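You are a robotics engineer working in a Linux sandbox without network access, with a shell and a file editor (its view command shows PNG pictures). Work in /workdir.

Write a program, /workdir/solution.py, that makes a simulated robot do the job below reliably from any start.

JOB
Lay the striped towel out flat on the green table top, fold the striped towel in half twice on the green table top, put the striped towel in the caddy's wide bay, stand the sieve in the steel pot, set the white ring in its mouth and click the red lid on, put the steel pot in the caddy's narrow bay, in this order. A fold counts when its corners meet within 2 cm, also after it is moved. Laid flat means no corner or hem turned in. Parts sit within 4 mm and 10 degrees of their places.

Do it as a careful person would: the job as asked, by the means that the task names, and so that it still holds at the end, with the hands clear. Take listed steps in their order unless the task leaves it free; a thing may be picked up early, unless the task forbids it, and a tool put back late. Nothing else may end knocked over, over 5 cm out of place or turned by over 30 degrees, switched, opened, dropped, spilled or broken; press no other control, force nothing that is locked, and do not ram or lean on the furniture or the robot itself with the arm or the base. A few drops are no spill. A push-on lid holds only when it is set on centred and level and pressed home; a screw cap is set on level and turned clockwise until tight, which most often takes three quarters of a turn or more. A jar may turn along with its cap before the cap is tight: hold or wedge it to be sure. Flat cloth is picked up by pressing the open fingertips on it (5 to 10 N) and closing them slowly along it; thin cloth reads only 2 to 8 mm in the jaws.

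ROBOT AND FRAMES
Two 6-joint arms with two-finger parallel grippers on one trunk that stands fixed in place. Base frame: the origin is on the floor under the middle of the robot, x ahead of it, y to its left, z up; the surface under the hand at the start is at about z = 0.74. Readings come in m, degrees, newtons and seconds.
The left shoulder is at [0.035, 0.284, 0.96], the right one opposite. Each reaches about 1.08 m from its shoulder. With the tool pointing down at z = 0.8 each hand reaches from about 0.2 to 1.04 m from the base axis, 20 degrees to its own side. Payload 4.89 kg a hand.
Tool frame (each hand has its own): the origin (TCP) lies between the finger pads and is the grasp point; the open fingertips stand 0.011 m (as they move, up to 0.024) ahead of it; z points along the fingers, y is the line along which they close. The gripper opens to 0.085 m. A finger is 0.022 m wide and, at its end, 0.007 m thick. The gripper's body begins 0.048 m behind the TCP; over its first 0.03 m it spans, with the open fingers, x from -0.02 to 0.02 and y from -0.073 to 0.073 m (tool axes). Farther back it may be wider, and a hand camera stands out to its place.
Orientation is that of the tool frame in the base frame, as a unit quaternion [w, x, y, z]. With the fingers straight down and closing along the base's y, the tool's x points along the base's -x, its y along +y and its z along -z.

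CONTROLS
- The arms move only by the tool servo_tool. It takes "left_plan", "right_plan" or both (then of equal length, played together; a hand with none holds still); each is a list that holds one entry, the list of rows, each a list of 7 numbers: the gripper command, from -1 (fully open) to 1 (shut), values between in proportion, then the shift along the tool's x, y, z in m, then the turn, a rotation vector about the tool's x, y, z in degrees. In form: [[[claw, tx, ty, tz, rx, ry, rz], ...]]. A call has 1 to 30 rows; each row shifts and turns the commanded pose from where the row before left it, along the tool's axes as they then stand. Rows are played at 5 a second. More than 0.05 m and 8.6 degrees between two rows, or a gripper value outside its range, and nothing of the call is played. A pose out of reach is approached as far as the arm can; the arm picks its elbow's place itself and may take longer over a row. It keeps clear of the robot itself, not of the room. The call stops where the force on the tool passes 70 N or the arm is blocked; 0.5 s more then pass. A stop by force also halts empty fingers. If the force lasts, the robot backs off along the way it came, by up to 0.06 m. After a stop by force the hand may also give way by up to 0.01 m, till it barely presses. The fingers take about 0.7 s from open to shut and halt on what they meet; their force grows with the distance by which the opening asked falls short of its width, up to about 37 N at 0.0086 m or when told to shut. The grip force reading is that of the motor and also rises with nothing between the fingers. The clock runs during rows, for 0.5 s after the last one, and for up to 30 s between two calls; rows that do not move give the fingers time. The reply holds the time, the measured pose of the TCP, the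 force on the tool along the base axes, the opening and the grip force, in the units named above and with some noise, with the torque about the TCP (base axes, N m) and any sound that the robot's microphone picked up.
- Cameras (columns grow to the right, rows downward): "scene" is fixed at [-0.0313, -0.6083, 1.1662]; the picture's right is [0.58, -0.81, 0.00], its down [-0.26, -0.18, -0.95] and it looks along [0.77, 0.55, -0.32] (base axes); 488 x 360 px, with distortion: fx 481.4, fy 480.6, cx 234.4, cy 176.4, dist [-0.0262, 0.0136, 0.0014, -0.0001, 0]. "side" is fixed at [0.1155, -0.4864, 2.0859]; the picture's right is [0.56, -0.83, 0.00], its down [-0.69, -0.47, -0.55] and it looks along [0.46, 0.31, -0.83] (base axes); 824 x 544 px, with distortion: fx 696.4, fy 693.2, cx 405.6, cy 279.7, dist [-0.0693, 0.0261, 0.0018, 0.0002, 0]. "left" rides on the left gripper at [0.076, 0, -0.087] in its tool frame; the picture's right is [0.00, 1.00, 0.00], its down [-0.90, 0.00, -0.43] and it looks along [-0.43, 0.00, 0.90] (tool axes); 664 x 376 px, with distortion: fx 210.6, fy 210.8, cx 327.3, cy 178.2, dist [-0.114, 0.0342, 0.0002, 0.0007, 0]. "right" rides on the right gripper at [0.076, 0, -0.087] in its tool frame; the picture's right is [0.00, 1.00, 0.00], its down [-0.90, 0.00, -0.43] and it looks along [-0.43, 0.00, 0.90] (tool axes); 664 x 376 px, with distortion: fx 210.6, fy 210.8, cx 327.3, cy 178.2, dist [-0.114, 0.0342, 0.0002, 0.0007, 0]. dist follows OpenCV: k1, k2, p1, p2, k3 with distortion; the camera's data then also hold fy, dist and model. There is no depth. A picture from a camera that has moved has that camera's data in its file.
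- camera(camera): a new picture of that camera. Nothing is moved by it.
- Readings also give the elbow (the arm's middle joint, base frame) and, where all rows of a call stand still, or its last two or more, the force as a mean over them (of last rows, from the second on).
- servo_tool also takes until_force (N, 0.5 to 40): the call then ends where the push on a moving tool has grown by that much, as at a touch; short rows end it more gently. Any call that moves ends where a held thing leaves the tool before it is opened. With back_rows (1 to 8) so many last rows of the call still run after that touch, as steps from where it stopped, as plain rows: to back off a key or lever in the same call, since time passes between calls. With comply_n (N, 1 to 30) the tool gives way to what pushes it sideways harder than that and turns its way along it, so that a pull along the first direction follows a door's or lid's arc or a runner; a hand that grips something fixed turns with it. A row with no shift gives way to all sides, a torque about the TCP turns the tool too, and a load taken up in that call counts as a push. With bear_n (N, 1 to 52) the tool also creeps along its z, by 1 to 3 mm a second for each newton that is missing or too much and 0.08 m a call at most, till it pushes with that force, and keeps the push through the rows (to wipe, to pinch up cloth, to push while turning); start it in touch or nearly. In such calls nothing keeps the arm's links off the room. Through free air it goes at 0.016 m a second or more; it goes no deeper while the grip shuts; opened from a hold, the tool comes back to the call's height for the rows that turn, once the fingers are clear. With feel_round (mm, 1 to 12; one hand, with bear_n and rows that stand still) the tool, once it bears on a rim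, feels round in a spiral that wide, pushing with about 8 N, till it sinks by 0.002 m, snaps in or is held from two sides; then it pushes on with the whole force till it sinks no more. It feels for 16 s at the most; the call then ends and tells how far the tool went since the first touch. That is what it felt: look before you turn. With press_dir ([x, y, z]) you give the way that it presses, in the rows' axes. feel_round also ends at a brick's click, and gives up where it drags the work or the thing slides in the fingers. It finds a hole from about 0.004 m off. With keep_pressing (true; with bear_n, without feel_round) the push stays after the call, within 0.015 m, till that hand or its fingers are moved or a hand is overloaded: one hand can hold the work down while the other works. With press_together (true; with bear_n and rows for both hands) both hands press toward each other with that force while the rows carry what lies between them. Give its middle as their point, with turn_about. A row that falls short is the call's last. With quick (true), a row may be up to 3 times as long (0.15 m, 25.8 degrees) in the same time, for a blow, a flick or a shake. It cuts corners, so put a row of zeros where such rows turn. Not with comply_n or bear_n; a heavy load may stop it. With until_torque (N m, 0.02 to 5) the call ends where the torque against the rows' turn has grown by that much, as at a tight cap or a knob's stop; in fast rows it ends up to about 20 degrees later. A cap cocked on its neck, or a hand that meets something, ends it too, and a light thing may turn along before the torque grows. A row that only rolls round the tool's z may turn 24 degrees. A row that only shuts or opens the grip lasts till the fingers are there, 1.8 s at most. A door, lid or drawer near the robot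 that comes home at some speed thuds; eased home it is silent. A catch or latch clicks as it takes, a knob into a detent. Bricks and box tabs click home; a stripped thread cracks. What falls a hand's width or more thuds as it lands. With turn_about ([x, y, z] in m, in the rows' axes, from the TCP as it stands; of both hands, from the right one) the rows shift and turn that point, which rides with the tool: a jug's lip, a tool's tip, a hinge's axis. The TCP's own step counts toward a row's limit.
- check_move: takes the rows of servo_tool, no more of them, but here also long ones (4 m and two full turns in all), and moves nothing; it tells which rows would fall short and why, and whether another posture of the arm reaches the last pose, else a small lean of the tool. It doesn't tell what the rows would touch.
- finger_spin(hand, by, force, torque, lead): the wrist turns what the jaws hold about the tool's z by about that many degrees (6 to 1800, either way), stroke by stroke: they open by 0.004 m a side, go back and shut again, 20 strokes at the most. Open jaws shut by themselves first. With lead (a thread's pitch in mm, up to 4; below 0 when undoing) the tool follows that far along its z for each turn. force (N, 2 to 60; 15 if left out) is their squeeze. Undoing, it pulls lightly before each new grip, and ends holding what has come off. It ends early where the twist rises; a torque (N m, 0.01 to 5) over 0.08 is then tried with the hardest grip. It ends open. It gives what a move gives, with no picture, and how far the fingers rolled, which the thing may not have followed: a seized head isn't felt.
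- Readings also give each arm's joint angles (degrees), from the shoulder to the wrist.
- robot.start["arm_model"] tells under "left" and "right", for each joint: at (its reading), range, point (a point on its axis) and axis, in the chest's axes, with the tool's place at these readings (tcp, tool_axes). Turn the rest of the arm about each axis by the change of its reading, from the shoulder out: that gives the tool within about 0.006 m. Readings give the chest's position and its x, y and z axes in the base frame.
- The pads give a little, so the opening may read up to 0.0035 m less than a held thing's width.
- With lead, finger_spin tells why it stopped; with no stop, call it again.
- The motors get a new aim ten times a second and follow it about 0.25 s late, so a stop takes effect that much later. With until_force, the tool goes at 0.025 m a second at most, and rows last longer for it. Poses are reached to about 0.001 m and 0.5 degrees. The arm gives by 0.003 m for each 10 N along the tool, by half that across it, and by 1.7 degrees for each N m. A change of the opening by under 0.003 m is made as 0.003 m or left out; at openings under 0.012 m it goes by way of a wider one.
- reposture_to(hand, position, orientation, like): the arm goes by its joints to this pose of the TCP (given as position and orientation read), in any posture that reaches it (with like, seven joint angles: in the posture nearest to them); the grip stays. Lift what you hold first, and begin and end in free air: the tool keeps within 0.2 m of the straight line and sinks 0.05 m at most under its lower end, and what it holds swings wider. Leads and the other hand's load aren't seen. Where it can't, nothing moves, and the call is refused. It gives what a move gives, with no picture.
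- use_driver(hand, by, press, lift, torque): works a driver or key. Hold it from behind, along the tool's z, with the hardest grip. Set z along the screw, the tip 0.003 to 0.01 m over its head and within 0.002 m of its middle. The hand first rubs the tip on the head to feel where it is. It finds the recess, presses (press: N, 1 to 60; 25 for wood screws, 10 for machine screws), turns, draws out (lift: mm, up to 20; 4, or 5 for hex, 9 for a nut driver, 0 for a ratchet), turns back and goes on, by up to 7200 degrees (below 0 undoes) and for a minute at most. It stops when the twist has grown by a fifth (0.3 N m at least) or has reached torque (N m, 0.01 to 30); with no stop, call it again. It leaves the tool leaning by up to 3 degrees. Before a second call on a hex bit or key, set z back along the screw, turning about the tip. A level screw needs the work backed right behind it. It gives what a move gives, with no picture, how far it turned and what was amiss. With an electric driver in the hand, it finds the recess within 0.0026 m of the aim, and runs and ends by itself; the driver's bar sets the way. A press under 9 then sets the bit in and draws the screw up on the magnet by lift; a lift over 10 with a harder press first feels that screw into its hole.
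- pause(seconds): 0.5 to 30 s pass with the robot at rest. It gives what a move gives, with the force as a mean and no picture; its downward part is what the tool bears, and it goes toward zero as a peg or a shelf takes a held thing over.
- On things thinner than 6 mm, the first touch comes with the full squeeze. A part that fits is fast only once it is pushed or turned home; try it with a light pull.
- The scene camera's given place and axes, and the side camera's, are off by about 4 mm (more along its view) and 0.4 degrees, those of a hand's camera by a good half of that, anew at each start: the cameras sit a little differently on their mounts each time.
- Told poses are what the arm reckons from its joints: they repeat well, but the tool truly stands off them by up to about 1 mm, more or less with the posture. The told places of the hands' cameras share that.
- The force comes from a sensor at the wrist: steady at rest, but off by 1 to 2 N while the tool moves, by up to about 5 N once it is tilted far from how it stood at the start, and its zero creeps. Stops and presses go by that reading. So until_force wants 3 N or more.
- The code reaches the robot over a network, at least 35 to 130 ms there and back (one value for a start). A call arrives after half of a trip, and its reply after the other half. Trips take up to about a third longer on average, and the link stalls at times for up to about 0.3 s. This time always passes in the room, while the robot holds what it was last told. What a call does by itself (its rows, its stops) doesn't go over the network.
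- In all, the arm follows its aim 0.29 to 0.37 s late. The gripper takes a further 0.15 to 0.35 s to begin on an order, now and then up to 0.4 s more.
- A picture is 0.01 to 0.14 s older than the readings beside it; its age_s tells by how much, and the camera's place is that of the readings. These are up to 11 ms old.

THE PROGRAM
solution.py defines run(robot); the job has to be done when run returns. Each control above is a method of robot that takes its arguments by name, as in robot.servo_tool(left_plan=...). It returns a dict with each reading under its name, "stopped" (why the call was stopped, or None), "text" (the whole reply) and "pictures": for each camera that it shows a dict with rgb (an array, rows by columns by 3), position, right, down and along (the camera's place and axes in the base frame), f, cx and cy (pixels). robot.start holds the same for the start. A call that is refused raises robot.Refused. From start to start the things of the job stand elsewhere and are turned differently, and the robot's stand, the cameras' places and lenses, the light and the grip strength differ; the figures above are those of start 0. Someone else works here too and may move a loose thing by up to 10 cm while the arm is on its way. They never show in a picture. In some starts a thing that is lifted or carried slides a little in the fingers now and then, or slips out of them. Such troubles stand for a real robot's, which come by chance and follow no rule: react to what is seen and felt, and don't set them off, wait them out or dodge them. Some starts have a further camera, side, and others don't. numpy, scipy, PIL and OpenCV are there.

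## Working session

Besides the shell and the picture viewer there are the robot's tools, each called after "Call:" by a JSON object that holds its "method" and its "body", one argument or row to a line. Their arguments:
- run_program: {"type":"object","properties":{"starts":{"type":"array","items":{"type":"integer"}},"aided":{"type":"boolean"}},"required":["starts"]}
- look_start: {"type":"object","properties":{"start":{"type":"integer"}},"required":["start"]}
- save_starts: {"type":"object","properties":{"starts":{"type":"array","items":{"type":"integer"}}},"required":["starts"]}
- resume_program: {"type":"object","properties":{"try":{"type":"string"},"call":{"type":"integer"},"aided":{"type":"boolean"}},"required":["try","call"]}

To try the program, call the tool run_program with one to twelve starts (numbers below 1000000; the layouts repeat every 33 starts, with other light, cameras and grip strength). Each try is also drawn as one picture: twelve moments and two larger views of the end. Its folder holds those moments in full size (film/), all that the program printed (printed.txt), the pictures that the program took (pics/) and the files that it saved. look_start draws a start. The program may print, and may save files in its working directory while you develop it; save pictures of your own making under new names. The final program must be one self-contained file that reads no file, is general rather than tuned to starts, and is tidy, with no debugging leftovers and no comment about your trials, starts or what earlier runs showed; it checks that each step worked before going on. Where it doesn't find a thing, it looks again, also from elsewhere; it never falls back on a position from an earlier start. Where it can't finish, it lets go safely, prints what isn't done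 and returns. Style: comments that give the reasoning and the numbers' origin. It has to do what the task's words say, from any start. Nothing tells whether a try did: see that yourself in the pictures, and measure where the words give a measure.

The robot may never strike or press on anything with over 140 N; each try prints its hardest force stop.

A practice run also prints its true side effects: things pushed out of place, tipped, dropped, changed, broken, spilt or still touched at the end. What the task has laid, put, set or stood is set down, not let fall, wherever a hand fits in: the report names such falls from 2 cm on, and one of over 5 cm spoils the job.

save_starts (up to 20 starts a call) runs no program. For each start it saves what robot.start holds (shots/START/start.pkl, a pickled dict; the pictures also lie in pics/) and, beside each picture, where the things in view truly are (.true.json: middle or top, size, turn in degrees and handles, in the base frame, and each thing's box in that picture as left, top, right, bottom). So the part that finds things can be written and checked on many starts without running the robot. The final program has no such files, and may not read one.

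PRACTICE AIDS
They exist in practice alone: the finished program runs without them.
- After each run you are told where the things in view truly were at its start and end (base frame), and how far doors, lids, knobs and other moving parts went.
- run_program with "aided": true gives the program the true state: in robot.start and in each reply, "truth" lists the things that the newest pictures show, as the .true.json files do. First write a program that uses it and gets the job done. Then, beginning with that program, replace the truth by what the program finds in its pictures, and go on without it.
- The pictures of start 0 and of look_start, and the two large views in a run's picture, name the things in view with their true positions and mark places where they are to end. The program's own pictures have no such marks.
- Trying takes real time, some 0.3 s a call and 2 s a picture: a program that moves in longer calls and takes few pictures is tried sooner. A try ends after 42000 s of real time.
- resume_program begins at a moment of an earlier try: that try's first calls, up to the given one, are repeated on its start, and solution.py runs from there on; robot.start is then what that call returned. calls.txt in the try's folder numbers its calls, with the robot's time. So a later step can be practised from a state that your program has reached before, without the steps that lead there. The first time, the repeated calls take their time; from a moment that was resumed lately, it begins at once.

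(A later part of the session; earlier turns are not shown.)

View /workdir/runs/054_start379/film.png

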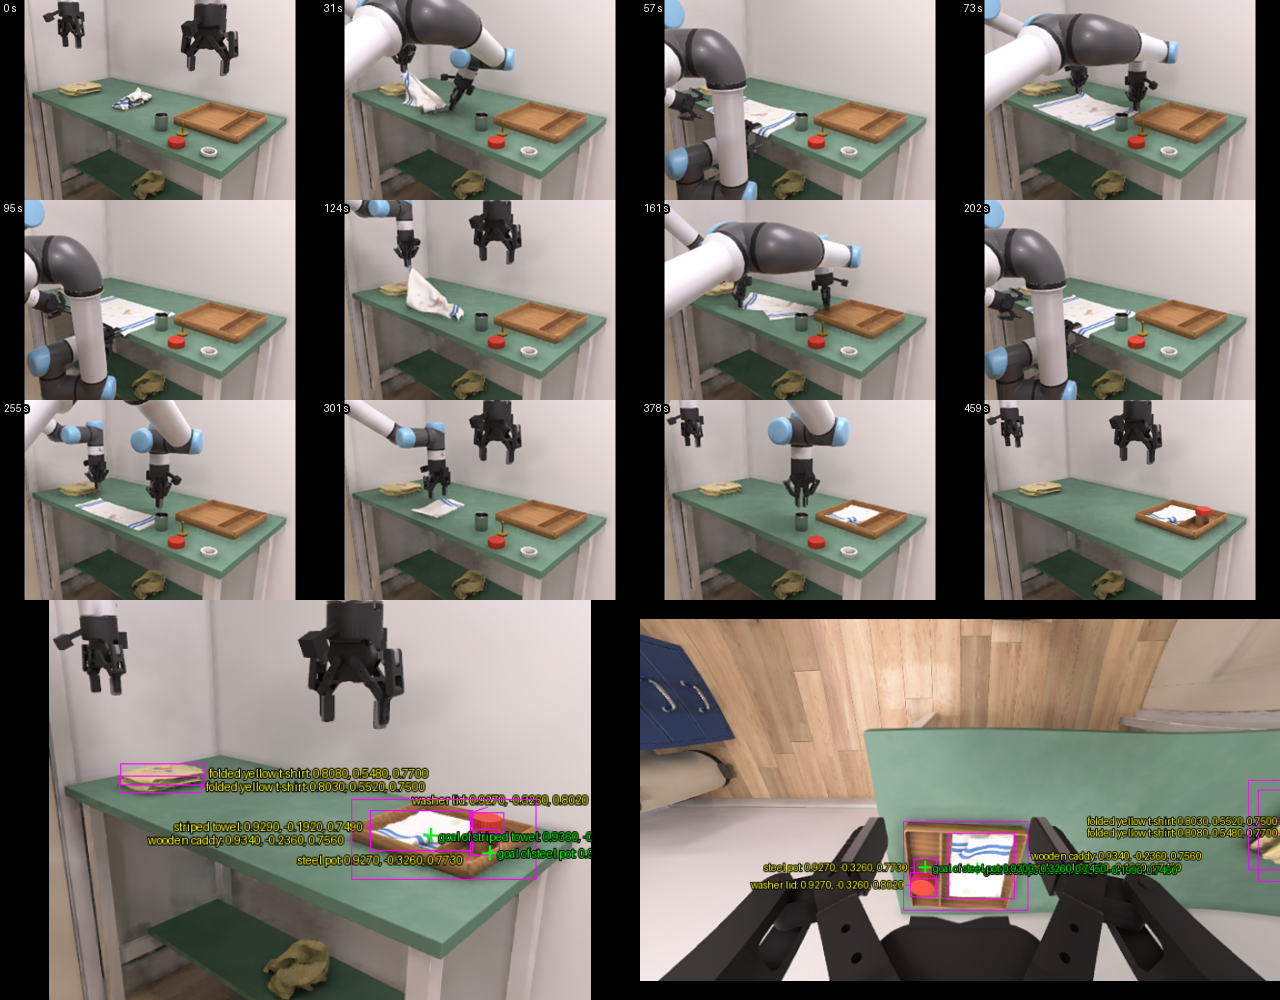

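```bash
cd /workdir && cmp solution.py dev/final_054.py && echo same && wc -l solution.py && ls tries 2>/dev/null | tail -15; ls; head -c 3000 /tmp/seq384.txt
```

```text
same
1903 solution.py
dev
pics
runs
shots
solution.py
src
start0
2 2.0 s camera [ 92. 214. 232. 276.] misfit 118.7 [] recess  curled 
4 3.3 s camera [ 96. 194. 237. 255.] misfit 96.1 [] recess -10.6 curled 
11 19.8 s camera [160. 160. 652. 652.] misfit 86.5 [] recess  curled 
20 40.9 s camera [241. 241. 494. 494.] misfit 137.5 [] recess  curled 4
22 42.2 s camera [244. 244. 492. 492.] misfit 136.3 [] recess  curled 3
31 64.5 s camera [236. 248. 411. 417.] misfit 8.9 [] recess  curled 
47 96.7 s camera [275. 277. 415. 419.] misfit 5.1 [1] recess  curled 0
65 129.2 s camera [139. 142. 415. 424.] misfit 12.5 [2] recess  curled 
71 141.7 s camera [138. 143. 418. 423.] misfit 5.4 [2] recess  curled 
73 143.0 s camera [137. 142. 417. 421.] misfit 5.8 [2] recess  curled 
87 169.9 s camera [140. 143. 210. 213.] misfit 5.2 [4] recess 2.9 curled 
96 189.5 s camera [ 90. 133. 350. 417.] misfit 54.8 [] recess  curled 
101 200.7 s camera [139. 143. 145. 174.] misfit 24.0 [] recess -13.2 curled 
107 211.7 s camera [139. 139. 147. 175.] misfit 23.1 [] recess -13.3 curled 
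114 222.2 s camera [138. 144. 150. 178.] misfit 30.4 [] recess -15.0 curled 
120 235.2 s camera [135. 141. 155. 182.] misfit 33.5 [] recess -14.3 curled 
126 246.0 s camera [135. 149. 152. 175.] misfit 31.6 [] recess -13.4 curled 
132 258.9 s camera [136. 145. 151. 177.] misfit 30.7 [] recess -13.6 curled 
138 269.5 s camera [135. 149. 151. 178.] misfit 32.4 [] recess -13.2 curled 
144 280.6 s camera [135. 150. 152. 178.] misfit 33.7 [] recess -11.6 curled 
150 291.6 s camera [136. 149. 153. 175.] misfit 31.7 [] recess -12.2 curled 
156 301.9 s camera [137. 146. 154. 176.] misfit 32.7 [] recess -10.6 curled 
162 312.6 s camera [136. 151. 152. 176.] misfit 33.0 [] recess -10.6 curled 
168 323.3 s camera [135. 151. 154. 176.] misfit 33.7 [] recess -10.2 curled 
174 334.6 s camera [137. 148. 153. 175.] misfit 32.6 [] recess -10.2 curled 
180 345.2 s camera [136. 148. 155. 176.] misfit 33.6 [] recess -9.2 curled 
186 356.8 s camera [137. 149. 152. 175.] misfit 31.4 [] recess -11.5 curled 
192 367.7 s camera [136. 148. 149. 176.] misfit 31.4 [] recess -11.1 curled 
198 378.3 s camera [137. 149. 150. 178.] misfit 32.9 [] recess -10.4 curled 
205 388.7 s camera [137. 148. 153. 174.] misfit 31.3 [] recess -10.0 curled 
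211 399.3 s camera [136. 150. 153. 176.] misfit 31.9 [] recess -10.4 curled 
217 409.9 s camera [137. 149. 150. 178.] misfit 32.7 [] recess -10.4 curled 
224 420.6 s camera [135. 149. 151. 177.] misfit 33.0 [] recess -10.8 curled 
230 431.9 s camera [136. 151. 154. 175.] misfit 33.0 [] recess -10.2 curled 
236 442.7 s camera [136. 150. 154. 179.] misfit 35.7 [] recess -10.2 curled 
242 455.2 s camera [137. 149. 152. 175.] misfit 31.5 [] recess -11.0 curled 
248 466.2 s camera [137. 149. 154. 175.] misfit 31.9 [] recess -10.3 curled 
254 477.8 s camera [137. 150. 150. 178.] misfit 32.8 [] recess -10.7 curled 
260 489.8 s camera [137. 149. 154. 174.] misfit 31.8 [] recess -10.3 curled 
266 501.5 s camera [137. 148. 152. 175.] misfit 31.4 [] recess -10.
```

```bash
cd /workdir && grep -n "def " solution.py | sed -n 1,400p
```

```text
37:def unit(v):
42:def dist(a, b):
46:def heading(deg):
50:def bearing(v):
54:def across(v):
59:def wrap(deg, period=360.0):
63:def at(xy, z):
67:def turn(axis, deg):
71:def hand_axes(yaw=0.0, lean=0.0, toward=None):
80:def tip_length(opening):
86:def radial(hand, p):
90:def arm_heading(hand, p):
96:def arm_plane(hand, p, axes):
104:def reaches(hand, p, axes, spare=0.0):
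109:def wrist_pitch(hand, p, axes):
117:def within_reach(hand, p, axes, spare=0.0):
126:def carry_pose(hand, p, yaw=0.0):
131:def view_pose(hand, xy, height):
142:def tilt_and_yaw(hand, p, axes):
151:def project(picture, points):
172:    def __init__(self, p=None, axes=None, opening=None, rows=1):
179:    def __init__(self, robot):
185:    def aim_at_readings(self):
188:    def pose(self, hand):
192:    def width(self, hand):
195:    def force(self, hand):
198:    def heard(self):
201:    def picture(self, camera):
205:    def pause(self, seconds=0.5):
208:    def rows(self, ways, quick):
218:        def play(goals):
249:    def move(self, ways, **options):
282:def disc(radius_px):
287:def grow(mask, radius_px):
291:def shrink(mask, radius_px):
295:def blobs(mask, least_px):
300:def outline(mask):
306:def filled(mask):
320:    def __init__(self, picture, z=TABLE_Z + 0.002, box=(0.5, 1.26, -0.56, 0.86), cell=0.002, jaws_open=True):
347:    def tones(rgb):
351:    def px(self, metres):
354:    def place(self, pixels):
357:    def sample(self, layer, xy):
362:    def cloth(self):
371:    def front_edge(self, y):
377:    def top(self):
397:def patch(us, vs):
404:    def __init__(self, xy, short, long, score):
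412:    def __init__(self, view):
434:    def share(self, layer, origin, u, v, points):
438:    def corners(self):
474:    def tip(self, xy):
480:    def tips(self):
485:    def stripe_run(self, corner):
495:    def long_hems(self, corners):
525:    def frame(self):
543:    def misfit(self):
549:    def curled(self):
556:    def shaped(self, layers, ragged=0.0):
570:    def open_end(self):
576:    def recess(self):
589:def mount_error(picture):
598:    def mean(columns, rows):
608:def corner_near(picture, guess, pointing, z, front):
631:def height_at(picture, corner):
642:def edge_near(picture, front, y):
668:def tip_pose(xy, height, axes, opening=0.0):
674:def table_lean(hand, places, yaw):
683:def low_pose(hand, xy, height, yaw, opening=0.0):
689:def hem_pose(hand, xy, height, lean, pointing, side):
704:    def __init__(self, hand, side, inset):
712:    def __init__(self, hand, anchor, outward, opening, slack=45):
730:    def possible(self):
733:    def ready(self):
739:def hem_pinch(hand, place, outward, bite):
744:def hem_pinches(ends, bite=0.034):
753:def corner_pinch(hand, corner):
762:def facing(hand, yaw, direction, wanted):
769:    def __init__(self, arms, find_caddy):
778:    def travel(self, ways):
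792:    def park(self, *hands):
799:    def view(self, near, hand="left", height=1.05, park=True, layers=1):
805:    def close_up(self, hand):
813:    def look(self, near, height=1.05, layers=1):
829:    def survey(self):
846:    def hover(self, *pinches):
853:    def pinch(self, *pinches):
876:    def holding(self, *hands):
880:    def let_go(self, outward, length):
890:    def yaw(self, hand):
893:    def trail(self, hand, yaw):
908:    def put_down(self, trailing=False):
919:    def hang_and_trail(self, corner):
944:    def lay(self, yaws, span, bite=0.034, stretch=True):
949:        def both(x, height, rows=1):
953:        def play(*stations, **options):
976:    def lay_by_faces(self, left, right, inward, curled=()):
986:    def lay_by_hem(self, ends):
1001:    def in_lane(self, left, right):
1005:    def fetch(self, towel):
1026:    def start_afresh(self, towel):
1036:    def uncurl(self, corner):
1044:        def upright(ahead, height, opening, rows):
1047:        def leaning(ahead, height, lean, rows):
1062:    def laid_out(self, towel, ragged=0.0):
1068:    def nearly_flat(self, towel):
1072:    def smooth(self, towel, curled):
1085:    def spread(self, towel):
1112:    def over(self, starts, layers, opening=0.0):
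1117:    def slide(self, paths, layers):
1122:        def station(hand, place, height, rows):
1132:    def take_at_edge(self, holds, corners, depth, layers, curled=()):
1178:    def scoop(self, holds, places, inward, layers):
1190:            def lower_finger(back, height, opening, rows, asked=None):
1220:    def lift(hold, place, inward, height, ahead=0.0):
1225:    def set_down(self, hands, way):
1233:    def fold_over(self, towel, holds, layers, beyond):
1246:        def station(k, xy, height, lean, rows):
1275:    def stroke(self, holds, corners):
1286:    def fold(self, towel, holds, layers, beyond=0.0):
1297:    def end_on(towel):
1302:    def corner_height(self, towel):
1309:    def turn_strip(self, towel):
1332:    def turn_packet(self, towel):
1349:    def hems_on(towel):
1353:    def carry_to(self, towel, caddy):
1372:        def station(ahead, height, lean, rows):
1391:    def stow(self, towel):
1409:    def do(self):
1439:    def __init__(self, name, radius, face, height, width, bite):
1460:def around(xy, half):
1464:def band_share(view, layer, inner, outer):
1473:def spot(picture, part, foot=TABLE_Z):
1485:    def share(layer, inner, outer, enough=1.0):
1500:def centre(picture, part, xy, foot=TABLE_Z):
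1527:def fallen_sieve(picture):
1543:    def __init__(self, picture):
1559:        def ridge(side):
1568:    def holds(self, places):
1573:    def rim(self):
1591:    def __init__(self, arms):
1601:    def go(self, *way, **options):
1606:    def yaw(self):
1609:    def foot(self, part):
1614:    def look_down(self, xy, z, yaw, opening=None):
1624:    def find_caddy(self):
1639:    def locate(self, part, yaw=None):
1666:    def calibrate(self):
1677:    def clear_yaw(self, xy):
1685:        def room(yaw):
1694:    def grip_height(self, part, foot):
1697:    def height(self):
1700:    def holds(self, part):
1704:    def home_in(self, xy, z):
1710:    def lower(self, z):
1714:    def release(self, part):
1720:    def pick(self, part):
1737:    def stand_up(self, xy):
1760:    def put_back(self, part):
1767:    def let_go(self):
1771:    def set_on(self, part):
1796:    def press(self, newtons):
1801:    def touch_top(self, opening, newtons):
1812:    def seated(self, part, under):
1829:    def fit(self, part, under):
1848:    def assemble(self):
1854:    def stow(self):
1886:def run(robot):
```

```bash
cd /workdir && sed -n 660,1112p solution.py
```

```text
GAP = 0.005         # between the table's edge and the fingertips that take the overhang
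ABOVE = 0.012       # the fingertips' height over the cloth when they let a hem go
RIGHT_HANDS_REACH = 0.24    # the y up to which the right arm keeps 7 cm from the parked left one
TIME_FOR_TOWEL = 1500       # seconds, after which it isn't begun again; one pass takes about 250
AHEAD = np.array([1.0, 0.0])
PARKED = {"left": To((0.6, 0.42, 1.02), DOWN, OPEN), "right": To((0.62, -0.25, 1.02), DOWN, OPEN)}


def tip_pose(xy, height, axes, opening=0.0):
    """The pose at which the fingertips' middle is over xy, and their lowest edge `height` over the table."""
    below = 0.011 * abs(axes[2, 0]) + (opening / 2 + 0.007) * abs(axes[2, 1])
    return at(xy, TABLE_Z + height + below) - tip_length(opening) * axes[:, 2], axes


def table_lean(hand, places, yaw):
    """The least lean about the closing line that brings the fingertips to the places, or None. A lean
    that lowers the hand's camera is kept to 22 degrees, which leaves it 7 cm up, clear of the caddy."""
    for lean in sorted(range(-44, 23, 2), key=abs):
        if all(reaches(hand, *tip_pose(xy, 0.01, hand_axes(yaw, lean))) for xy in places):
            return lean
    return None


def low_pose(hand, xy, height, yaw, opening=0.0):
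    """Fingertips level, `height` over xy, and as upright as the reach allows."""
    p, axes = tip_pose(xy, height, hand_axes(yaw, table_lean(hand, [xy], yaw) or 0))
    return tip_pose(xy, height, within_reach(hand, p, axes), opening)


def hem_pose(hand, xy, height, lean, pointing, side):
    """For holding a hem by its faces: the fingers lean toward `pointing` (at 90 degrees they are level)
    and close in that same upright plane. `side` puts the camera on the right (1) or on the left (-1).
    A lean back toward the robot is given up as far as the reach demands."""
    while True:
        axes = hand_axes(bearing(pointing) + 90 * side, lean, bearing(pointing))
        p = at(xy, TABLE_Z + height) - tip_length(0) * axes[:, 2]
        if lean >= 30 or reaches(hand, p, axes):
            return p, within_reach(hand, p, axes)
        lean += 1


class Hold:
    """Where a hand takes a near hem by its faces: `inset` in from the right (side 1) or left (-1) corner."""

    def __init__(self, hand, side, inset):
        self.hand, self.side, self.inset = hand, side, inset


class Pinch:
    """A place to pinch cloth. The inner finger comes down at `anchor` and stays there, so that the
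    rest of the towel isn't pulled; the other comes down further along `outward` and sweeps in."""

    def __init__(self, hand, anchor, outward, opening, slack=45):
        self.hand, self.anchor, self.opening = hand, np.asarray(anchor, float), opening
        self.level = 0.0        # of what the cloth lies on, over the table
        # Of the two yaws that close along `outward`, first the one with the camera away from the other hand.
        ahead = radial(hand, anchor) + (20 if hand == "right" else -20)
        square = ahead + wrap(bearing(outward) - 90 - ahead, 180)
        away = square + wrap(radial(hand, anchor) - square, 180)
        # Where reach is short, the closing line is turned so that the lean is away from the shoulder.
        yaws = [square + np.sign(away - square) * min(given, abs(away - square)) for given in range(0, slack + 1, 5)]
        yaws = [y for yaw in yaws for y in (yaw, yaw - 180 * np.sign(yaw - ahead))]
        # The last joint ends 175 degrees from the arm's heading.
        for self.yaw in [y for y in yaws if abs(y - arm_heading(hand, anchor)) < 165]:
            side = heading(self.yaw + 90)
            self.outward = side if side @ outward > 0 else -side
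            self.lean = table_lean(hand, [self.anchor, self.anchor + self.outward * opening / 2], self.yaw)
            if self.lean is not None:
                break

    def possible(self):
        return self.lean is not None

    def ready(self):
        """The pose with the open fingertips just over the cloth."""
        axes = hand_axes(self.yaw, self.lean)
        return tip_pose(self.anchor + self.outward * self.opening / 2, self.level + 0.005, axes, self.opening)


def hem_pinch(hand, place, outward, bite):
    """A pinch that takes `bite` of the hem at `place`; the outer finger starts just off the cloth."""
    return Pinch(hand, place - bite * outward, outward, bite + 0.006)


def hem_pinches(ends, bite=0.034):
    """Pinches for both hands at the left and the right end of a long hem."""
    left, right = ends
    along = unit(left.xy - right.xy)
    outward = -across(along) * np.sign(across(along) @ (left.short + right.short))
    return [hem_pinch(h, c.xy - s * along * (INSET if c.score else INSET + 0.005), outward, bite)
            for h, c, s in zip(HANDS, ends, (1, -1))]


def corner_pinch(hand, corner):
    """A pinch that straddles a corner 2.2 cm in from its tip, where it is as wide as the jaws."""
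    centre, side = corner.xy + 0.022 * corner.inward, across(corner.inward)
    side = side * np.sign(side @ heading(radial(hand, centre)))
    pinch = Pinch(hand, centre, side, 0.044, slack=90)
    pinch.anchor = centre - pinch.outward * pinch.opening / 2
    return pinch


def facing(hand, yaw, direction, wanted):
    """The yaw that turns a direction in the held cloth as wanted, as far as the wrist comfortably goes."""
    ahead = 20 if hand == "right" else -10
    return ahead + np.clip(wrap(yaw + bearing(wanted) - bearing(direction) - ahead), -125, 125)


class TowelJob:
    def __init__(self, arms, find_caddy):
        self.arms, self.find_caddy = arms, find_caddy
        self.front = self.right = self.left = None      # the free part of the table
        self.middle = None                              # where the towel is laid out
        self.mount_errors = {}
        self.pinched = True         # whether the towel was last held by a pinch
        self.further = 0.0          # how much further than usual a hem is drawn over the edge
        self.bite = None            # how deep the hem that was taken there lies in the jaws

    def travel(self, ways):
        """Moves empty hands; those that are low first rise over the tallest thing on the table."""
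        clear = TABLE_Z + 0.13
        now = {h: self.arms.aim[h][0] for h in ways}
        if any(p[2] < clear - 0.01 for p in now.values()):
            ways = {h: [To(at(now[h], max(now[h][2], clear)))] + way for h, way in ways.items()}
        if self.arms.move(ways, quick=True):
            return True
        # Arms that have come too near each other stay locked until the upper one moves off by itself.
        upper = max(HANDS, key=lambda h: self.arms.aim[h][0][2])
        if "other arm" in self.arms.reply["text"] and not self.holding(upper):
            self.arms.move({upper: [PARKED[upper]]})
        return False

    def park(self, *hands):
        away = [h for h in hands if dist(self.arms.aim[h][0], PARKED[h].p) > 0.01 or self.arms.opening[h] < OPEN]
        if away:
            self.travel({h: [PARKED[h]] for h in away})

    # ---- looking

    def view(self, near, hand="left", height=1.05, park=True, layers=1):
        """A map from above. It is clear of the fingers from 0.19 behind `near` to 0.18 ahead of it."""
        ways = {h: [PARKED[h]] for h in HANDS if h != hand and park}
        self.travel({hand: [To(*view_pose(hand, near, height), OPEN), To()], **ways})
        return Map(self.arms.picture(hand), TABLE_Z + layers * LAYER)

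    def close_up(self, hand):
        """A picture with the camera's place corrected. The hand's first one has to show its empty jaws shut."""
        picture = self.arms.picture(hand)
        if hand not in self.mount_errors:
            self.mount_errors[hand] = mount_error(picture)
        return {**picture,
                "position": picture["position"] + self.mount_errors[hand] @ [picture["right"], picture["down"]]}

    def look(self, near, height=1.05, layers=1):
        """The towel as seen from above, from higher up or elsewhere if it isn't wholly in view."""
        lookouts = [(0.8, 0.25), (0.85, -0.15), (0.9, 0.1)]
        for attempt in range(5):
            hand = "right" if near[1] < 0 else "left"
            towel = Towel(self.view(near, hand, height + 0.03 * attempt, layers=layers))
            if towel.found and (towel.whole or attempt >= 3):
                self.park("right")
                return towel
            if towel.found:
                near = (towel.rim.min(0) + towel.rim.max(0)) / 2
                near[0] = min(near[0] - 0.02 * attempt, 0.92)
            elif lookouts:
                near = lookouts.pop(0)
        raise Trouble("the towel wasn't found on the table")

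    def survey(self):
        """Finds the towel, the table's front edge and the free stretch between the other things."""
        seen = [Towel(Map(self.arms.robot.start["pictures"][h])) for h in HANDS]
        near = max((t for t in seen if t.found), key=lambda t: t.area, default=None)
        near = np.array([0.85, 0.2]) if near is None else near.centre
        towel = self.look(np.array([min(near[0] - 0.06, 0.86), near[1]]))
        things = towel.view.xy[sum(blobs(towel.obstacles, 0.0004 / towel.view.cell ** 2), np.zeros_like(towel.mask))]
        self.front = self.view((0.78, towel.centre[1]), height=1.0, layers=0).front_edge(towel.centre[1])
        ys = things[(things[:, 0] > self.front + 0.02) & (things[:, 0] < self.front + 0.4), 1]
        self.right = max(ys[ys < towel.centre[1]], default=towel.centre[1] - 0.3)
        self.left = min(ys[ys > towel.centre[1]], default=towel.centre[1] + 0.3)
        # The right hand is the one short of reach, so the towel goes only 6 cm clear of that side.
        self.middle = np.array([self.front + 0.035 + TOWEL_SHORT / 2, self.right + 0.065 + TOWEL_LONG / 2])
        return towel

    # ---- taking hold and letting go

    def hover(self, *pinches):
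        ways = {}
        for pinch in pinches:
            p, axes = pinch.ready()
            ways[pinch.hand] = [To(p - 0.05 * axes[:, 2] + 0.015 * UP, axes, pinch.opening), To()]
        return self.travel(ways)

    def pinch(self, *pinches):
        """From hovering, presses the open fingertips on the cloth and closes them along it. True if
        every hand then holds cloth; if not, all have let go."""
        arms, down, shut = self.arms, {}, {}
        for pinch in pinches:
            p, axes = pinch.ready()
            down[pinch.hand] = [To(p + 0.012 * UP, axes, rows=2), To(p)]
            p = p - 0.004 * UP
            sweep = pinch.opening / 2 * at(pinch.outward, 0)
            # The gripper follows about a row later than the arm, so it is sent off a row earlier.
            shut[pinch.hand] = [To(p), To(), To(opening=0.8 * pinch.opening), To(p - 0.8 * sweep, opening=0, rows=4),
                                To(p - sweep), To(rows=2)]
        hands, self.pinched = list(down), True
        if arms.move(down):
            arms.move(shut, bear_n=7)
            if any(arms.width(h) > 0.012 for h in hands):
                arms.pause()
            if self.holding(*hands):
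                return True
        arms.move({h: [To(arms.aim[h][0] + 0.012 * UP), To(opening=0.04), To(),
                       To(arms.aim[h][0] + 0.06 * UP, rows=2)] for h in hands})
        return False

    def holding(self, *hands):
        """Cloth reads 2 to 8 mm in the jaws (a small loop less), empty jaws 0."""
        return all(0.0005 < self.arms.width(h) < 0.02 and self.arms.opening[h] == 0 for h in hands)

    def let_go(self, outward, length):
        """Opens a little and draws the jaws outward, so that the inner finger lays the held end over."""
        ways = {}
        for hand, direction in outward.items():
            p = self.arms.aim[hand][0] + length * at(direction, 0)
            ways[hand] = [To(opening=0.022), To(), To(p, rows=4), To(p + 0.05 * UP, rows=2)]
        self.arms.move(ways)

    # ---- spreading

    def yaw(self, hand):
        return tilt_and_yaw(hand, *self.arms.aim[hand])[1]

    def trail(self, hand, yaw):
        """Lifts the towel till it hangs free from one hand, then lowers it toward the left, so that
        its lowest corners trail behind. True if the hand still holds it."""
        arms, x, y = self.arms, self.front + 0.14, self.right + 0.11
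        length = 0.42 if hand == "left" else max(0, RIGHT_HANDS_REACH - y)
        top = np.hypot(TOWEL_LONG, TOWEL_SHORT) + 0.04
        now = arms.aim[hand][0]
        # The way up is over the middle, so that a towel that slips falls on itself and not on the parts.
        way = [To(at(now, max(now[2], TABLE_Z + 0.13))),
               To(*carry_pose(hand, (x, y + 0.11, max(now[2], TABLE_Z + 0.36)), yaw))]
        for part, height in ((0, top), (0.24, top - 0.08), (0.57, top - 0.2), (1, top - 0.36)):
            way.append(To(*carry_pose(hand, (x, y + part * length, TABLE_Z + height), yaw), rows=4))
        arms.move({hand: way})
        return self.holding(hand)

    def put_down(self, trailing=False):
        """With one hand or none left on the towel, it is laid along the table and let go."""
        arms = self.arms
        held = [h for h in HANDS if self.holding(h)][:1]
        self.travel({h: [To(opening=0.04), PARKED[h]] for h in HANDS if h not in held})
        for hand in held:
            if trailing or self.trail(hand, np.clip(self.yaw(hand), -90, 90)):
                xy = np.array([self.front + 0.14, np.clip(arms.aim[hand][0][1], self.right + 0.1, self.left - 0.1)])
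                arms.move({hand: [To(*low_pose(hand, xy, 0.04, self.yaw(hand)), rows=4)]})
                self.let_go({hand: AHEAD}, 0.0)

    def hang_and_trail(self, corner):
        """Lifts the towel by one corner and trails it. The right hand takes a corner of the trailing
        end, the one on the same long hem if it shows, and both lay the towel out."""
        arms = self.arms
        first = corner_pinch("left", corner)
        if not (self.hover(first) and self.pinch(first)):
            return
        yaw = facing("left", first.yaw, corner.inward, (0, -1))
        if not self.trail("left", yaw):
            return self.put_down()
        end = Towel(self.view((self.front + 0.17, self.right + 0.19), "right", 1.0, park=False))
        if not end.found:
            return self.put_down(trailing=True)
        held = arms.aim["left"][0][:2]
        tip = end.tip(end.rim[end.rim[:, 1].argmin()])
        corners = [c for c in end.corners() if c.score > 0.4 and c.xy[1] < tip.xy[1] + 0.14]
        on_hem = [c for c in corners if c.xy[1] > tip.xy[1] + 0.035 and unit(held - c.xy) @ c.long > 0.8]
        choice = on_hem + [c for c in corners if c.xy[1] < tip.xy[1] + 0.035] + [tip]
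        # The hands keep 22 cm apart, and both fingers have to come down on the table.
        pinches = [corner_pinch("right", c) for c in choice if c.xy[1] < held[1] - 0.22 and c.xy[0] > self.front + 0.01]
        second = next((p for p in pinches if p.possible()), None)
        if not (second and self.hover(second) and self.pinch(second) and self.holding("left")):
            return self.put_down(trailing=True)
        self.lay({"left": yaw, "right": second.yaw}, min(dist(arms.aim["left"][0], arms.aim["right"][0]) - 0.03, 0.42))

    def lay(self, yaws, span, bite=0.034, stretch=True):
        """Lifts the towel clear with both hands, pulls it taut between them, lets it hang in front of
        the table and draws it back on over the edge, which combs out what has curled in."""
        arms, end = self.arms, self.middle[0] + TOWEL_SHORT / 2 - bite - 0.45 * ABOVE

        def both(x, height, rows=1):
            places = {h: np.array([x, self.middle[1] + s * span / 2]) for h, s in zip(HANDS, (1, -1))}
            return {h: To(*low_pose(h, places[h], height, yaws[h]), rows=rows) for h in HANDS}

        def play(*stations, **options):
            return arms.move({h: [s[h] for s in stations] for h in HANDS}, **options)

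        rise = {h: To(arms.aim[h][0] + max(0, TABLE_Z + 0.12 - arms.aim[h][0][2]) * UP) for h in HANDS}
        if not (play(rise, both(self.front + 0.1, 0.3, 5)) and self.holding(*HANDS)):
            return self.put_down()
        if stretch:
            span = 0.45
            play(both(self.front + 0.1, 0.3), until_force=3)
            # A hem gives about 4 mm for each newton; all but a little of that is handed back.
            pull = (arms.force("right")[1] - arms.force("left")[1]) / 2
            tips = [arms.aim[h][0] + tip_length(0) * arms.aim[h][1][:, 2] for h in HANDS]
            span = tips[0][1] - tips[1][1] - 0.004 * max(0, pull - 0.7)
        if not self.holding(*HANDS):
            return self.put_down()
        # Held closer together than a long hem's ends, it would hang too deep to come back on in full.
        out = ([both(self.front - 0.07, 0.26), both(self.front - 0.06, 0.1, 4)] if span > 0.32
               else [both(self.front + 0.05, 0.42)])
        back = [both(end - 0.11, 0.09, 7), both(end - 0.04, 0.04, 3), both(end, ABOVE, 3)]
        if not (play(*out, *back) and self.holding(*HANDS)):
            return self.put_down()
        self.let_go({h: AHEAD for h in HANDS}, bite + 0.45 * ABOVE)

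    def lay_by_faces(self, left, right, inward, curled=()):
        """Takes the near hem by its faces and lays the towel out from it. False if it wasn't touched."""
        holds = [Hold("left", -1, INSET), Hold("right", 1, INSET)]
        places = self.take_at_edge(holds, [left, right], TOWEL_SHORT * inward, 1, curled)
        if places:
            self.pinched = False
            self.arms.move({k.hand: self.lift(k, p, AHEAD, 0.2) for k, p in zip(holds, places)})
            self.lay({"left": -90, "right": 90}, dist(*places), self.bite, stretch=False)
        return places is not None

    def lay_by_hem(self, ends):
        """Takes the two ends of a long hem and lays the towel out from it."""
        left, right = ends
        # Two clean corners a full hem apart need no stretching.
        clean = min(c.score for c in ends) > 0.45 and dist(left.xy, right.xy) > TOWEL_LONG - 0.005
        inward = unit(left.short + right.short)
        if (clean and inward[0] > 0.95 and self.in_lane(left.xy, right.xy)
                and self.lay_by_faces(left.xy, right.xy, inward)):
            return
        pinches = hem_pinches(ends)
        if all(p.possible() for p in pinches) and self.hover(*pinches) and self.pinch(*pinches):
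            swing = 90 - bearing(left.xy - right.xy)
            self.lay({p.hand: p.yaw + swing for p in pinches}, dist(pinches[0].anchor, pinches[1].anchor),
                     stretch=not clean)

    def in_lane(self, left, right):
        """Whether hands at these two places keep clear of the other things on the table."""
        return self.right + 0.015 < right[1] and left[1] < self.left - 0.015

    def fetch(self, towel):
        """Brings the towel back from the caddy or from among the parts. It is pinched where it is
        widest, at a height that is found by touch, and lifted straight up until it hangs free."""
        arms = self.arms
        depth = cv2.distanceTransform(towel.mask.astype(np.uint8), cv2.DIST_L2, 3)
        widest = towel.view.xy[depth > 0.9 * depth.max()]
        centre = widest[np.linalg.norm(widest - towel.centre, axis=1).argmin()]
        side = across(heading(radial("right", centre)))
        pinch = Pinch("right", centre - 0.022 * side, side, 0.044)
        if not pinch.possible():
            raise Trouble("the towel lies out of reach")
        pinch.level = 0.03
        self.park("left")
        self.hover(pinch)
        p = pinch.ready()[0]
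        arms.move({"right": [To(p + 0.04 * UP), To(p - 0.04 * UP)]}, until_force=3)
        pinch.level += arms.pose("right")[0][2] - p[2] + 0.005
        if self.pinch(pinch):
            arms.move({"right": [To(*carry_pose("right", at(arms.aim["right"][0], TABLE_Z + 0.48), pinch.yaw))]})
            self.put_down()

    def start_afresh(self, towel):
        """Hangs the towel by a corner and lays it down again; gives it as it then lies."""
        corners = [c for c in towel.corners() + towel.tips()
                   if c.xy[0] > self.front + 0.02 and c.xy[1] > self.right and corner_pinch("left", c).possible()]
        if corners:
            self.hang_and_trail(corners[0])
        else:
            self.fetch(towel)
        return self.look(self.middle)

    def uncurl(self, corner):
        """A creased corner springs back up however it is pressed. So it is taken between the upright
        fingers and lifted, and they lean till the cloth's weight bends the crease the other way."""
        arms, inward = self.arms, corner.inward
        hand, side = ("left", 1) if inward[1] < 0 else ("right", -1)
        # Such a crease runs across the corner about 2 cm from its tip.
        crease, yaw, sideways = corner.xy + 0.02 * inward, wrap(bearing(inward) - 90, 180), np.array([0, -side])

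        def upright(ahead, height, opening, rows):
            return To(*low_pose(hand, crease + ahead * inward, height, yaw), opening, rows)

        def leaning(ahead, height, lean, rows):
            return To(*tip_pose(crease + ahead * inward, height, hand_axes(yaw, lean, bearing(sideways))), rows=rows)

        if not self.travel({hand: [upright(0, 0.05, 0.044, 1), To()], **{h: [PARKED[h]] for h in HANDS if h != hand}}):
            return
        # The fingertips close 3 mm over the flat cloth, so they catch only what stands up.
        arms.move({hand: [upright(0, 0.02, 0.044, 2), upright(0, 0.005, 0.044, 2), To(),
                          To(opening=0, rows=5), To(rows=4)]})
        if self.holding(hand):
            # At this height and lean the wrist stays 10 cm over the table, clear of the parts.
            bent = To(*hem_pose(hand, crease + 0.11 * inward, 0.15, 75, sideways, side))
            arms.move({hand: [upright(0.02, 0.06, 0, 3), bent, To(rows=5),
                              leaning(0.04, 0.08, 45, 1), leaning(-0.003, 0.02, 30, 4), To()]})
        self.set_down([hand], at(-inward, 0.5))

    def laid_out(self, towel, ragged=0.0):
        """Whether the towel is flat, with a long hem to the table's edge and clear of the other things."""
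        near_right, near_left = towel.frame()[:2]
        return (towel.shaped(1, ragged) and near_left[1] - near_right[1] > 0.95 * TOWEL_LONG
                and self.in_lane(near_left, near_right))

    def nearly_flat(self, towel):
        """Whether it is laid out but for its corners; one that is turned in leaves a gap of 2 cm."""
        return self.laid_out(towel, ragged=0.015)

    def smooth(self, towel, curled):
        """Bends back the curled corners of a towel that is otherwise flat, and lays it over by its
        faces. That draws the pinched corners flat, and brings up one that was turned under."""
        for corner in curled:
            self.uncurl(corner)
        if curled:
            towel = self.look(self.middle)
        if not self.nearly_flat(towel):
            return towel
        near_right, near_left, far_left, far_right = towel.frame()
        self.lay_by_faces(near_left, near_right, unit(far_left + far_right - near_left - near_right), towel.curled())
        return self.look(self.middle)

    def spread(self, towel):
        """Lays the towel out from a long hem until it is flat. Where none shows, or where that has
        stopped helping, it is hung by a corner and laid out afresh."""
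        patience, smoothings = 4, 5
        while self.arms.reply["time_s"] < TIME_FOR_TOWEL:
            flat = self.laid_out(towel)
            if smoothings and self.nearly_flat(towel):
                # Far corners that a pinch has just left standing mostly come flat by being laid over.
                curled = [c for c in towel.curled() if c.inward[0] > 0 or not self.pinched]
                if flat and not (curled or self.pinched):
                    return towel
                towel, smoothings = self.smooth(towel, curled), smoothings - 1
                continue
            if flat:
                return towel
            before = towel.area
            hems = [e for e in towel.long_hems(towel.corners()) if all(p.possible() for p in hem_pinches(e))]
            if hems and patience > 0:
                self.lay_by_hem(hems[0])
                towel = self.look(self.middle)
                patience -= 1 if towel.area > min(before + 0.008, 0.88 * TOWEL_LONG * TOWEL_SHORT) else 2
            else:
                towel, patience, smoothings = self.start_afresh(towel), 4, max(smoothings, 3)
        raise Trouble("the towel doesn't lie flat")

    # ---- taking a hem by its faces. A pinch leaves a crease that stands up by 2 cm; this leaves none.

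    def over(self, starts, layers, opening=0.0):
```

```bash
cd /workdir && sed -n 1395,1436p solution.py; sed -n 1880,1903p solution.py; ls -ld --time-style=full-iso runs/053* runs/054* | head -30; ls runs/054_start384; sed -n 85,135p runs/054_start384/calls.txt | cut -c1-260
```

```text
            if not self.hems_on(towel):
                return towel, False
            self.park("left")
            if self.carry_to(towel, self.find_caddy()):
                break
            towel = self.look(towel.centre, 0.98, 4)
        caddy = self.find_caddy()
        towel = Towel(Map(caddy.picture, TABLE_Z + CADDY_FLOOR + 4 * LAYER))
        if towel.found and caddy.holds(towel.rim):
            return towel, towel.shaped(4)
        return self.look(self.middle), False

    # ---- the whole

    def do(self):
        """Whenever a check fails, the towel is shaken out and begun again."""
        towel = self.survey()
        for attempt in range(5):
            towel = self.spread(self.start_afresh(towel) if attempt else towel)
            towel = self.fold(towel, [Hold("left", -1, FOLD_INSET), Hold("right", 1, FOLD_INSET)], 1)
            if not towel.shaped(2):
                continue
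            towel = self.turn_strip(towel)
            if not self.end_on(towel):
                continue
            # Laying the folded towel in the bay takes its upper half back by 2 mm, so that is given in advance.
            towel = self.fold(towel, [Hold("left", 1, FOLD_INSET)], 2, beyond=0.002)
            # The lowest corner is 1 mm up; with 1 cm between them sideways, the top one may stand this high.
            if not towel.shaped(4) or self.corner_height(towel) > 0.0175:
                continue
            towel, neat = self.stow(towel)
            if neat:
                return
        raise Trouble("the towel's corners don't meet")


# ----------------------------------------------------------------------------------------------
# Seeing the round parts and the caddy
# ----------------------------------------------------------------------------------------------

class Part:
    """A round part. `face` is the height of the circle that outlines it from above, `width` what


# ----------------------------------------------------------------------------------------------
# The job
# ----------------------------------------------------------------------------------------------

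def run(robot):
    arms = Arms(robot)
    pot = PotJob(arms)
    towel = TowelJob(arms, pot.find_caddy)
    steps = [("folding the towel and putting it in the wide bay", towel.do, towel.put_down),
             ("putting the pot together", pot.assemble, pot.let_go),
             ("putting the pot in the narrow bay", pot.stow, pot.let_go)]
    for done, (_, step, let_go) in enumerate(steps):
        try:
            step()
        except (Trouble, robot.Refused) as trouble:
            print(f"Stopped, as {trouble}. Not done:", "; ".join(name for name, *_ in steps[done:]))
            arms.aim_at_readings()
            let_go()
            break
    else:
        print("The job is done.")
    towel.park(*HANDS)
drwxr-xr-x 4 agent agent 4096 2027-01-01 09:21:46.994924630 +0000 runs/053_start366
drwxr-xr-x 4 agent agent 4096 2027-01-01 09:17:23.530936462 +0000 runs/053_start367
drwxr-xr-x 4 agent agent 4096 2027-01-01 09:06:50.190964904 +0000 runs/053_start368
drwxr-xr-x 4 agent agent 4096 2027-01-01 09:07:39.826962675 +0000 runs/053_start369
drwxr-xr-x 4 agent agent 4096 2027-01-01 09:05:59.230967193 +0000 runs/053_start370
drwxr-xr-x 4 agent agent 4096 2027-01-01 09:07:24.510963363 +0000 runs/053_start371
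drwxr-xr-x 4 agent agent 4096 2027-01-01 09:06:20.130966254 +0000 runs/053_start372
drwxr-xr-x 4 agent agent 4096 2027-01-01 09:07:18.182963647 +0000 runs/053_start373
drwxr-xr-x 4 agent agent 4096 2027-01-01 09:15:31.910941474 +0000 runs/053_start374
drwxr-xr-x 4 agent agent 4096 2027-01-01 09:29:19.754904297 +0000 runs/053_start375
drwxr-xr-x 4 agent agent 4096 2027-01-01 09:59:49.686822117 +0000 runs/053_start376
drwxr-xr-x 4 agent agent 4096 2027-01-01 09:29:07.942904827 +0000 runs/053_start377
drwxr-xr-x 4 agent agent 4096 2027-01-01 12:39:08.070392860 +0000 runs/054_start378
drwxr-xr-x 4 agent agent 4096 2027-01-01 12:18:42.038447920 +0000 runs/054_start379
drwxr-xr-x 4 agent agent 4096 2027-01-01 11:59:42.918499077 +0000 runs/054_start380
drwxr-xr-x 4 agent agent 4096 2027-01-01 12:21:30.522440354 +0000 runs/054_start381
drwxr-xr-x 4 agent agent 4096 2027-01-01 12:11:58.462466044 +0000 runs/054_start382
drwxr-xr-x 4 agent agent 4096 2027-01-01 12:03:04.802490010 +0000 runs/054_start383
drwxr-xr-x 4 agent agent 4096 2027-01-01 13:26:51.654264260 +0000 runs/054_start384
drwxr-xr-x 4 agent agent 4096 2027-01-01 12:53:54.818353038 +0000 runs/054_start385
drwxr-xr-x 4 agent agent 4096 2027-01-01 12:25:50.214428691 +0000 runs/054_start386
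drwxr-xr-x 4 agent agent 4096 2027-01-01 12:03:34.498488677 +0000 runs/054_start387
drwxr-xr-x 4 agent agent 4096 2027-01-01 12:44:45.202377720 +0000 runs/054_start388
drwxr-xr-x 4 agent agent 4096 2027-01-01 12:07:12.778478874 +0000 runs/054_start389
calls.txt
film
film.png
pics
printed.txt
solution.py
85 167.5 s servo_tool
86 169.8 s servo_tool
87 169.9 s camera
88 171.5 s servo_tool
89 171.6 s camera
90 173.7 s servo_tool
91 175.1 s servo_tool
92 178.2 s servo_tool
93 184.9 s servo_tool
94 187.6 s servo_tool
95 189.4 s servo_tool
96 189.5 s camera
97 193.1 s servo_tool
98 194.8 s servo_tool
99 197.7 s servo_tool
100 200.6 s servo_tool
101 200.7 s camera
102 203.0 s servo_tool
103 204.3 s servo_tool
104 207.4 s servo_tool
105 209.7 s servo_tool
106 211.6 s servo_tool
107 211.7 s camera
108 213.8 s servo_tool
109 215.1 s servo_tool
110 216.8 s servo_tool
111 217.9 s pause
112 220.2 s servo_tool
113 222.1 s servo_tool
114 222.2 s camera
115 225.0 s servo_tool
116 227.2 s servo_tool
117 230.9 s servo_tool
118 233.2 s servo_tool
119 235.2 s servo_tool
120 235.2 s camera
121 237.4 s servo_tool
122 238.7 s servo_tool
123 241.8 s servo_tool
124 243.9 s servo_tool
125 246.0 s servo_tool
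126 246.0 s camera
127 249.1 s servo_tool
128 251.3 s servo_tool
129 254.6 s servo_tool
130 256.9 s servo_tool
131 258.8 s servo_tool
132 258.9 s camera
133 260.8 s servo_tool
134 262.1 s servo_tool
135 265.2 s servo_tool
```

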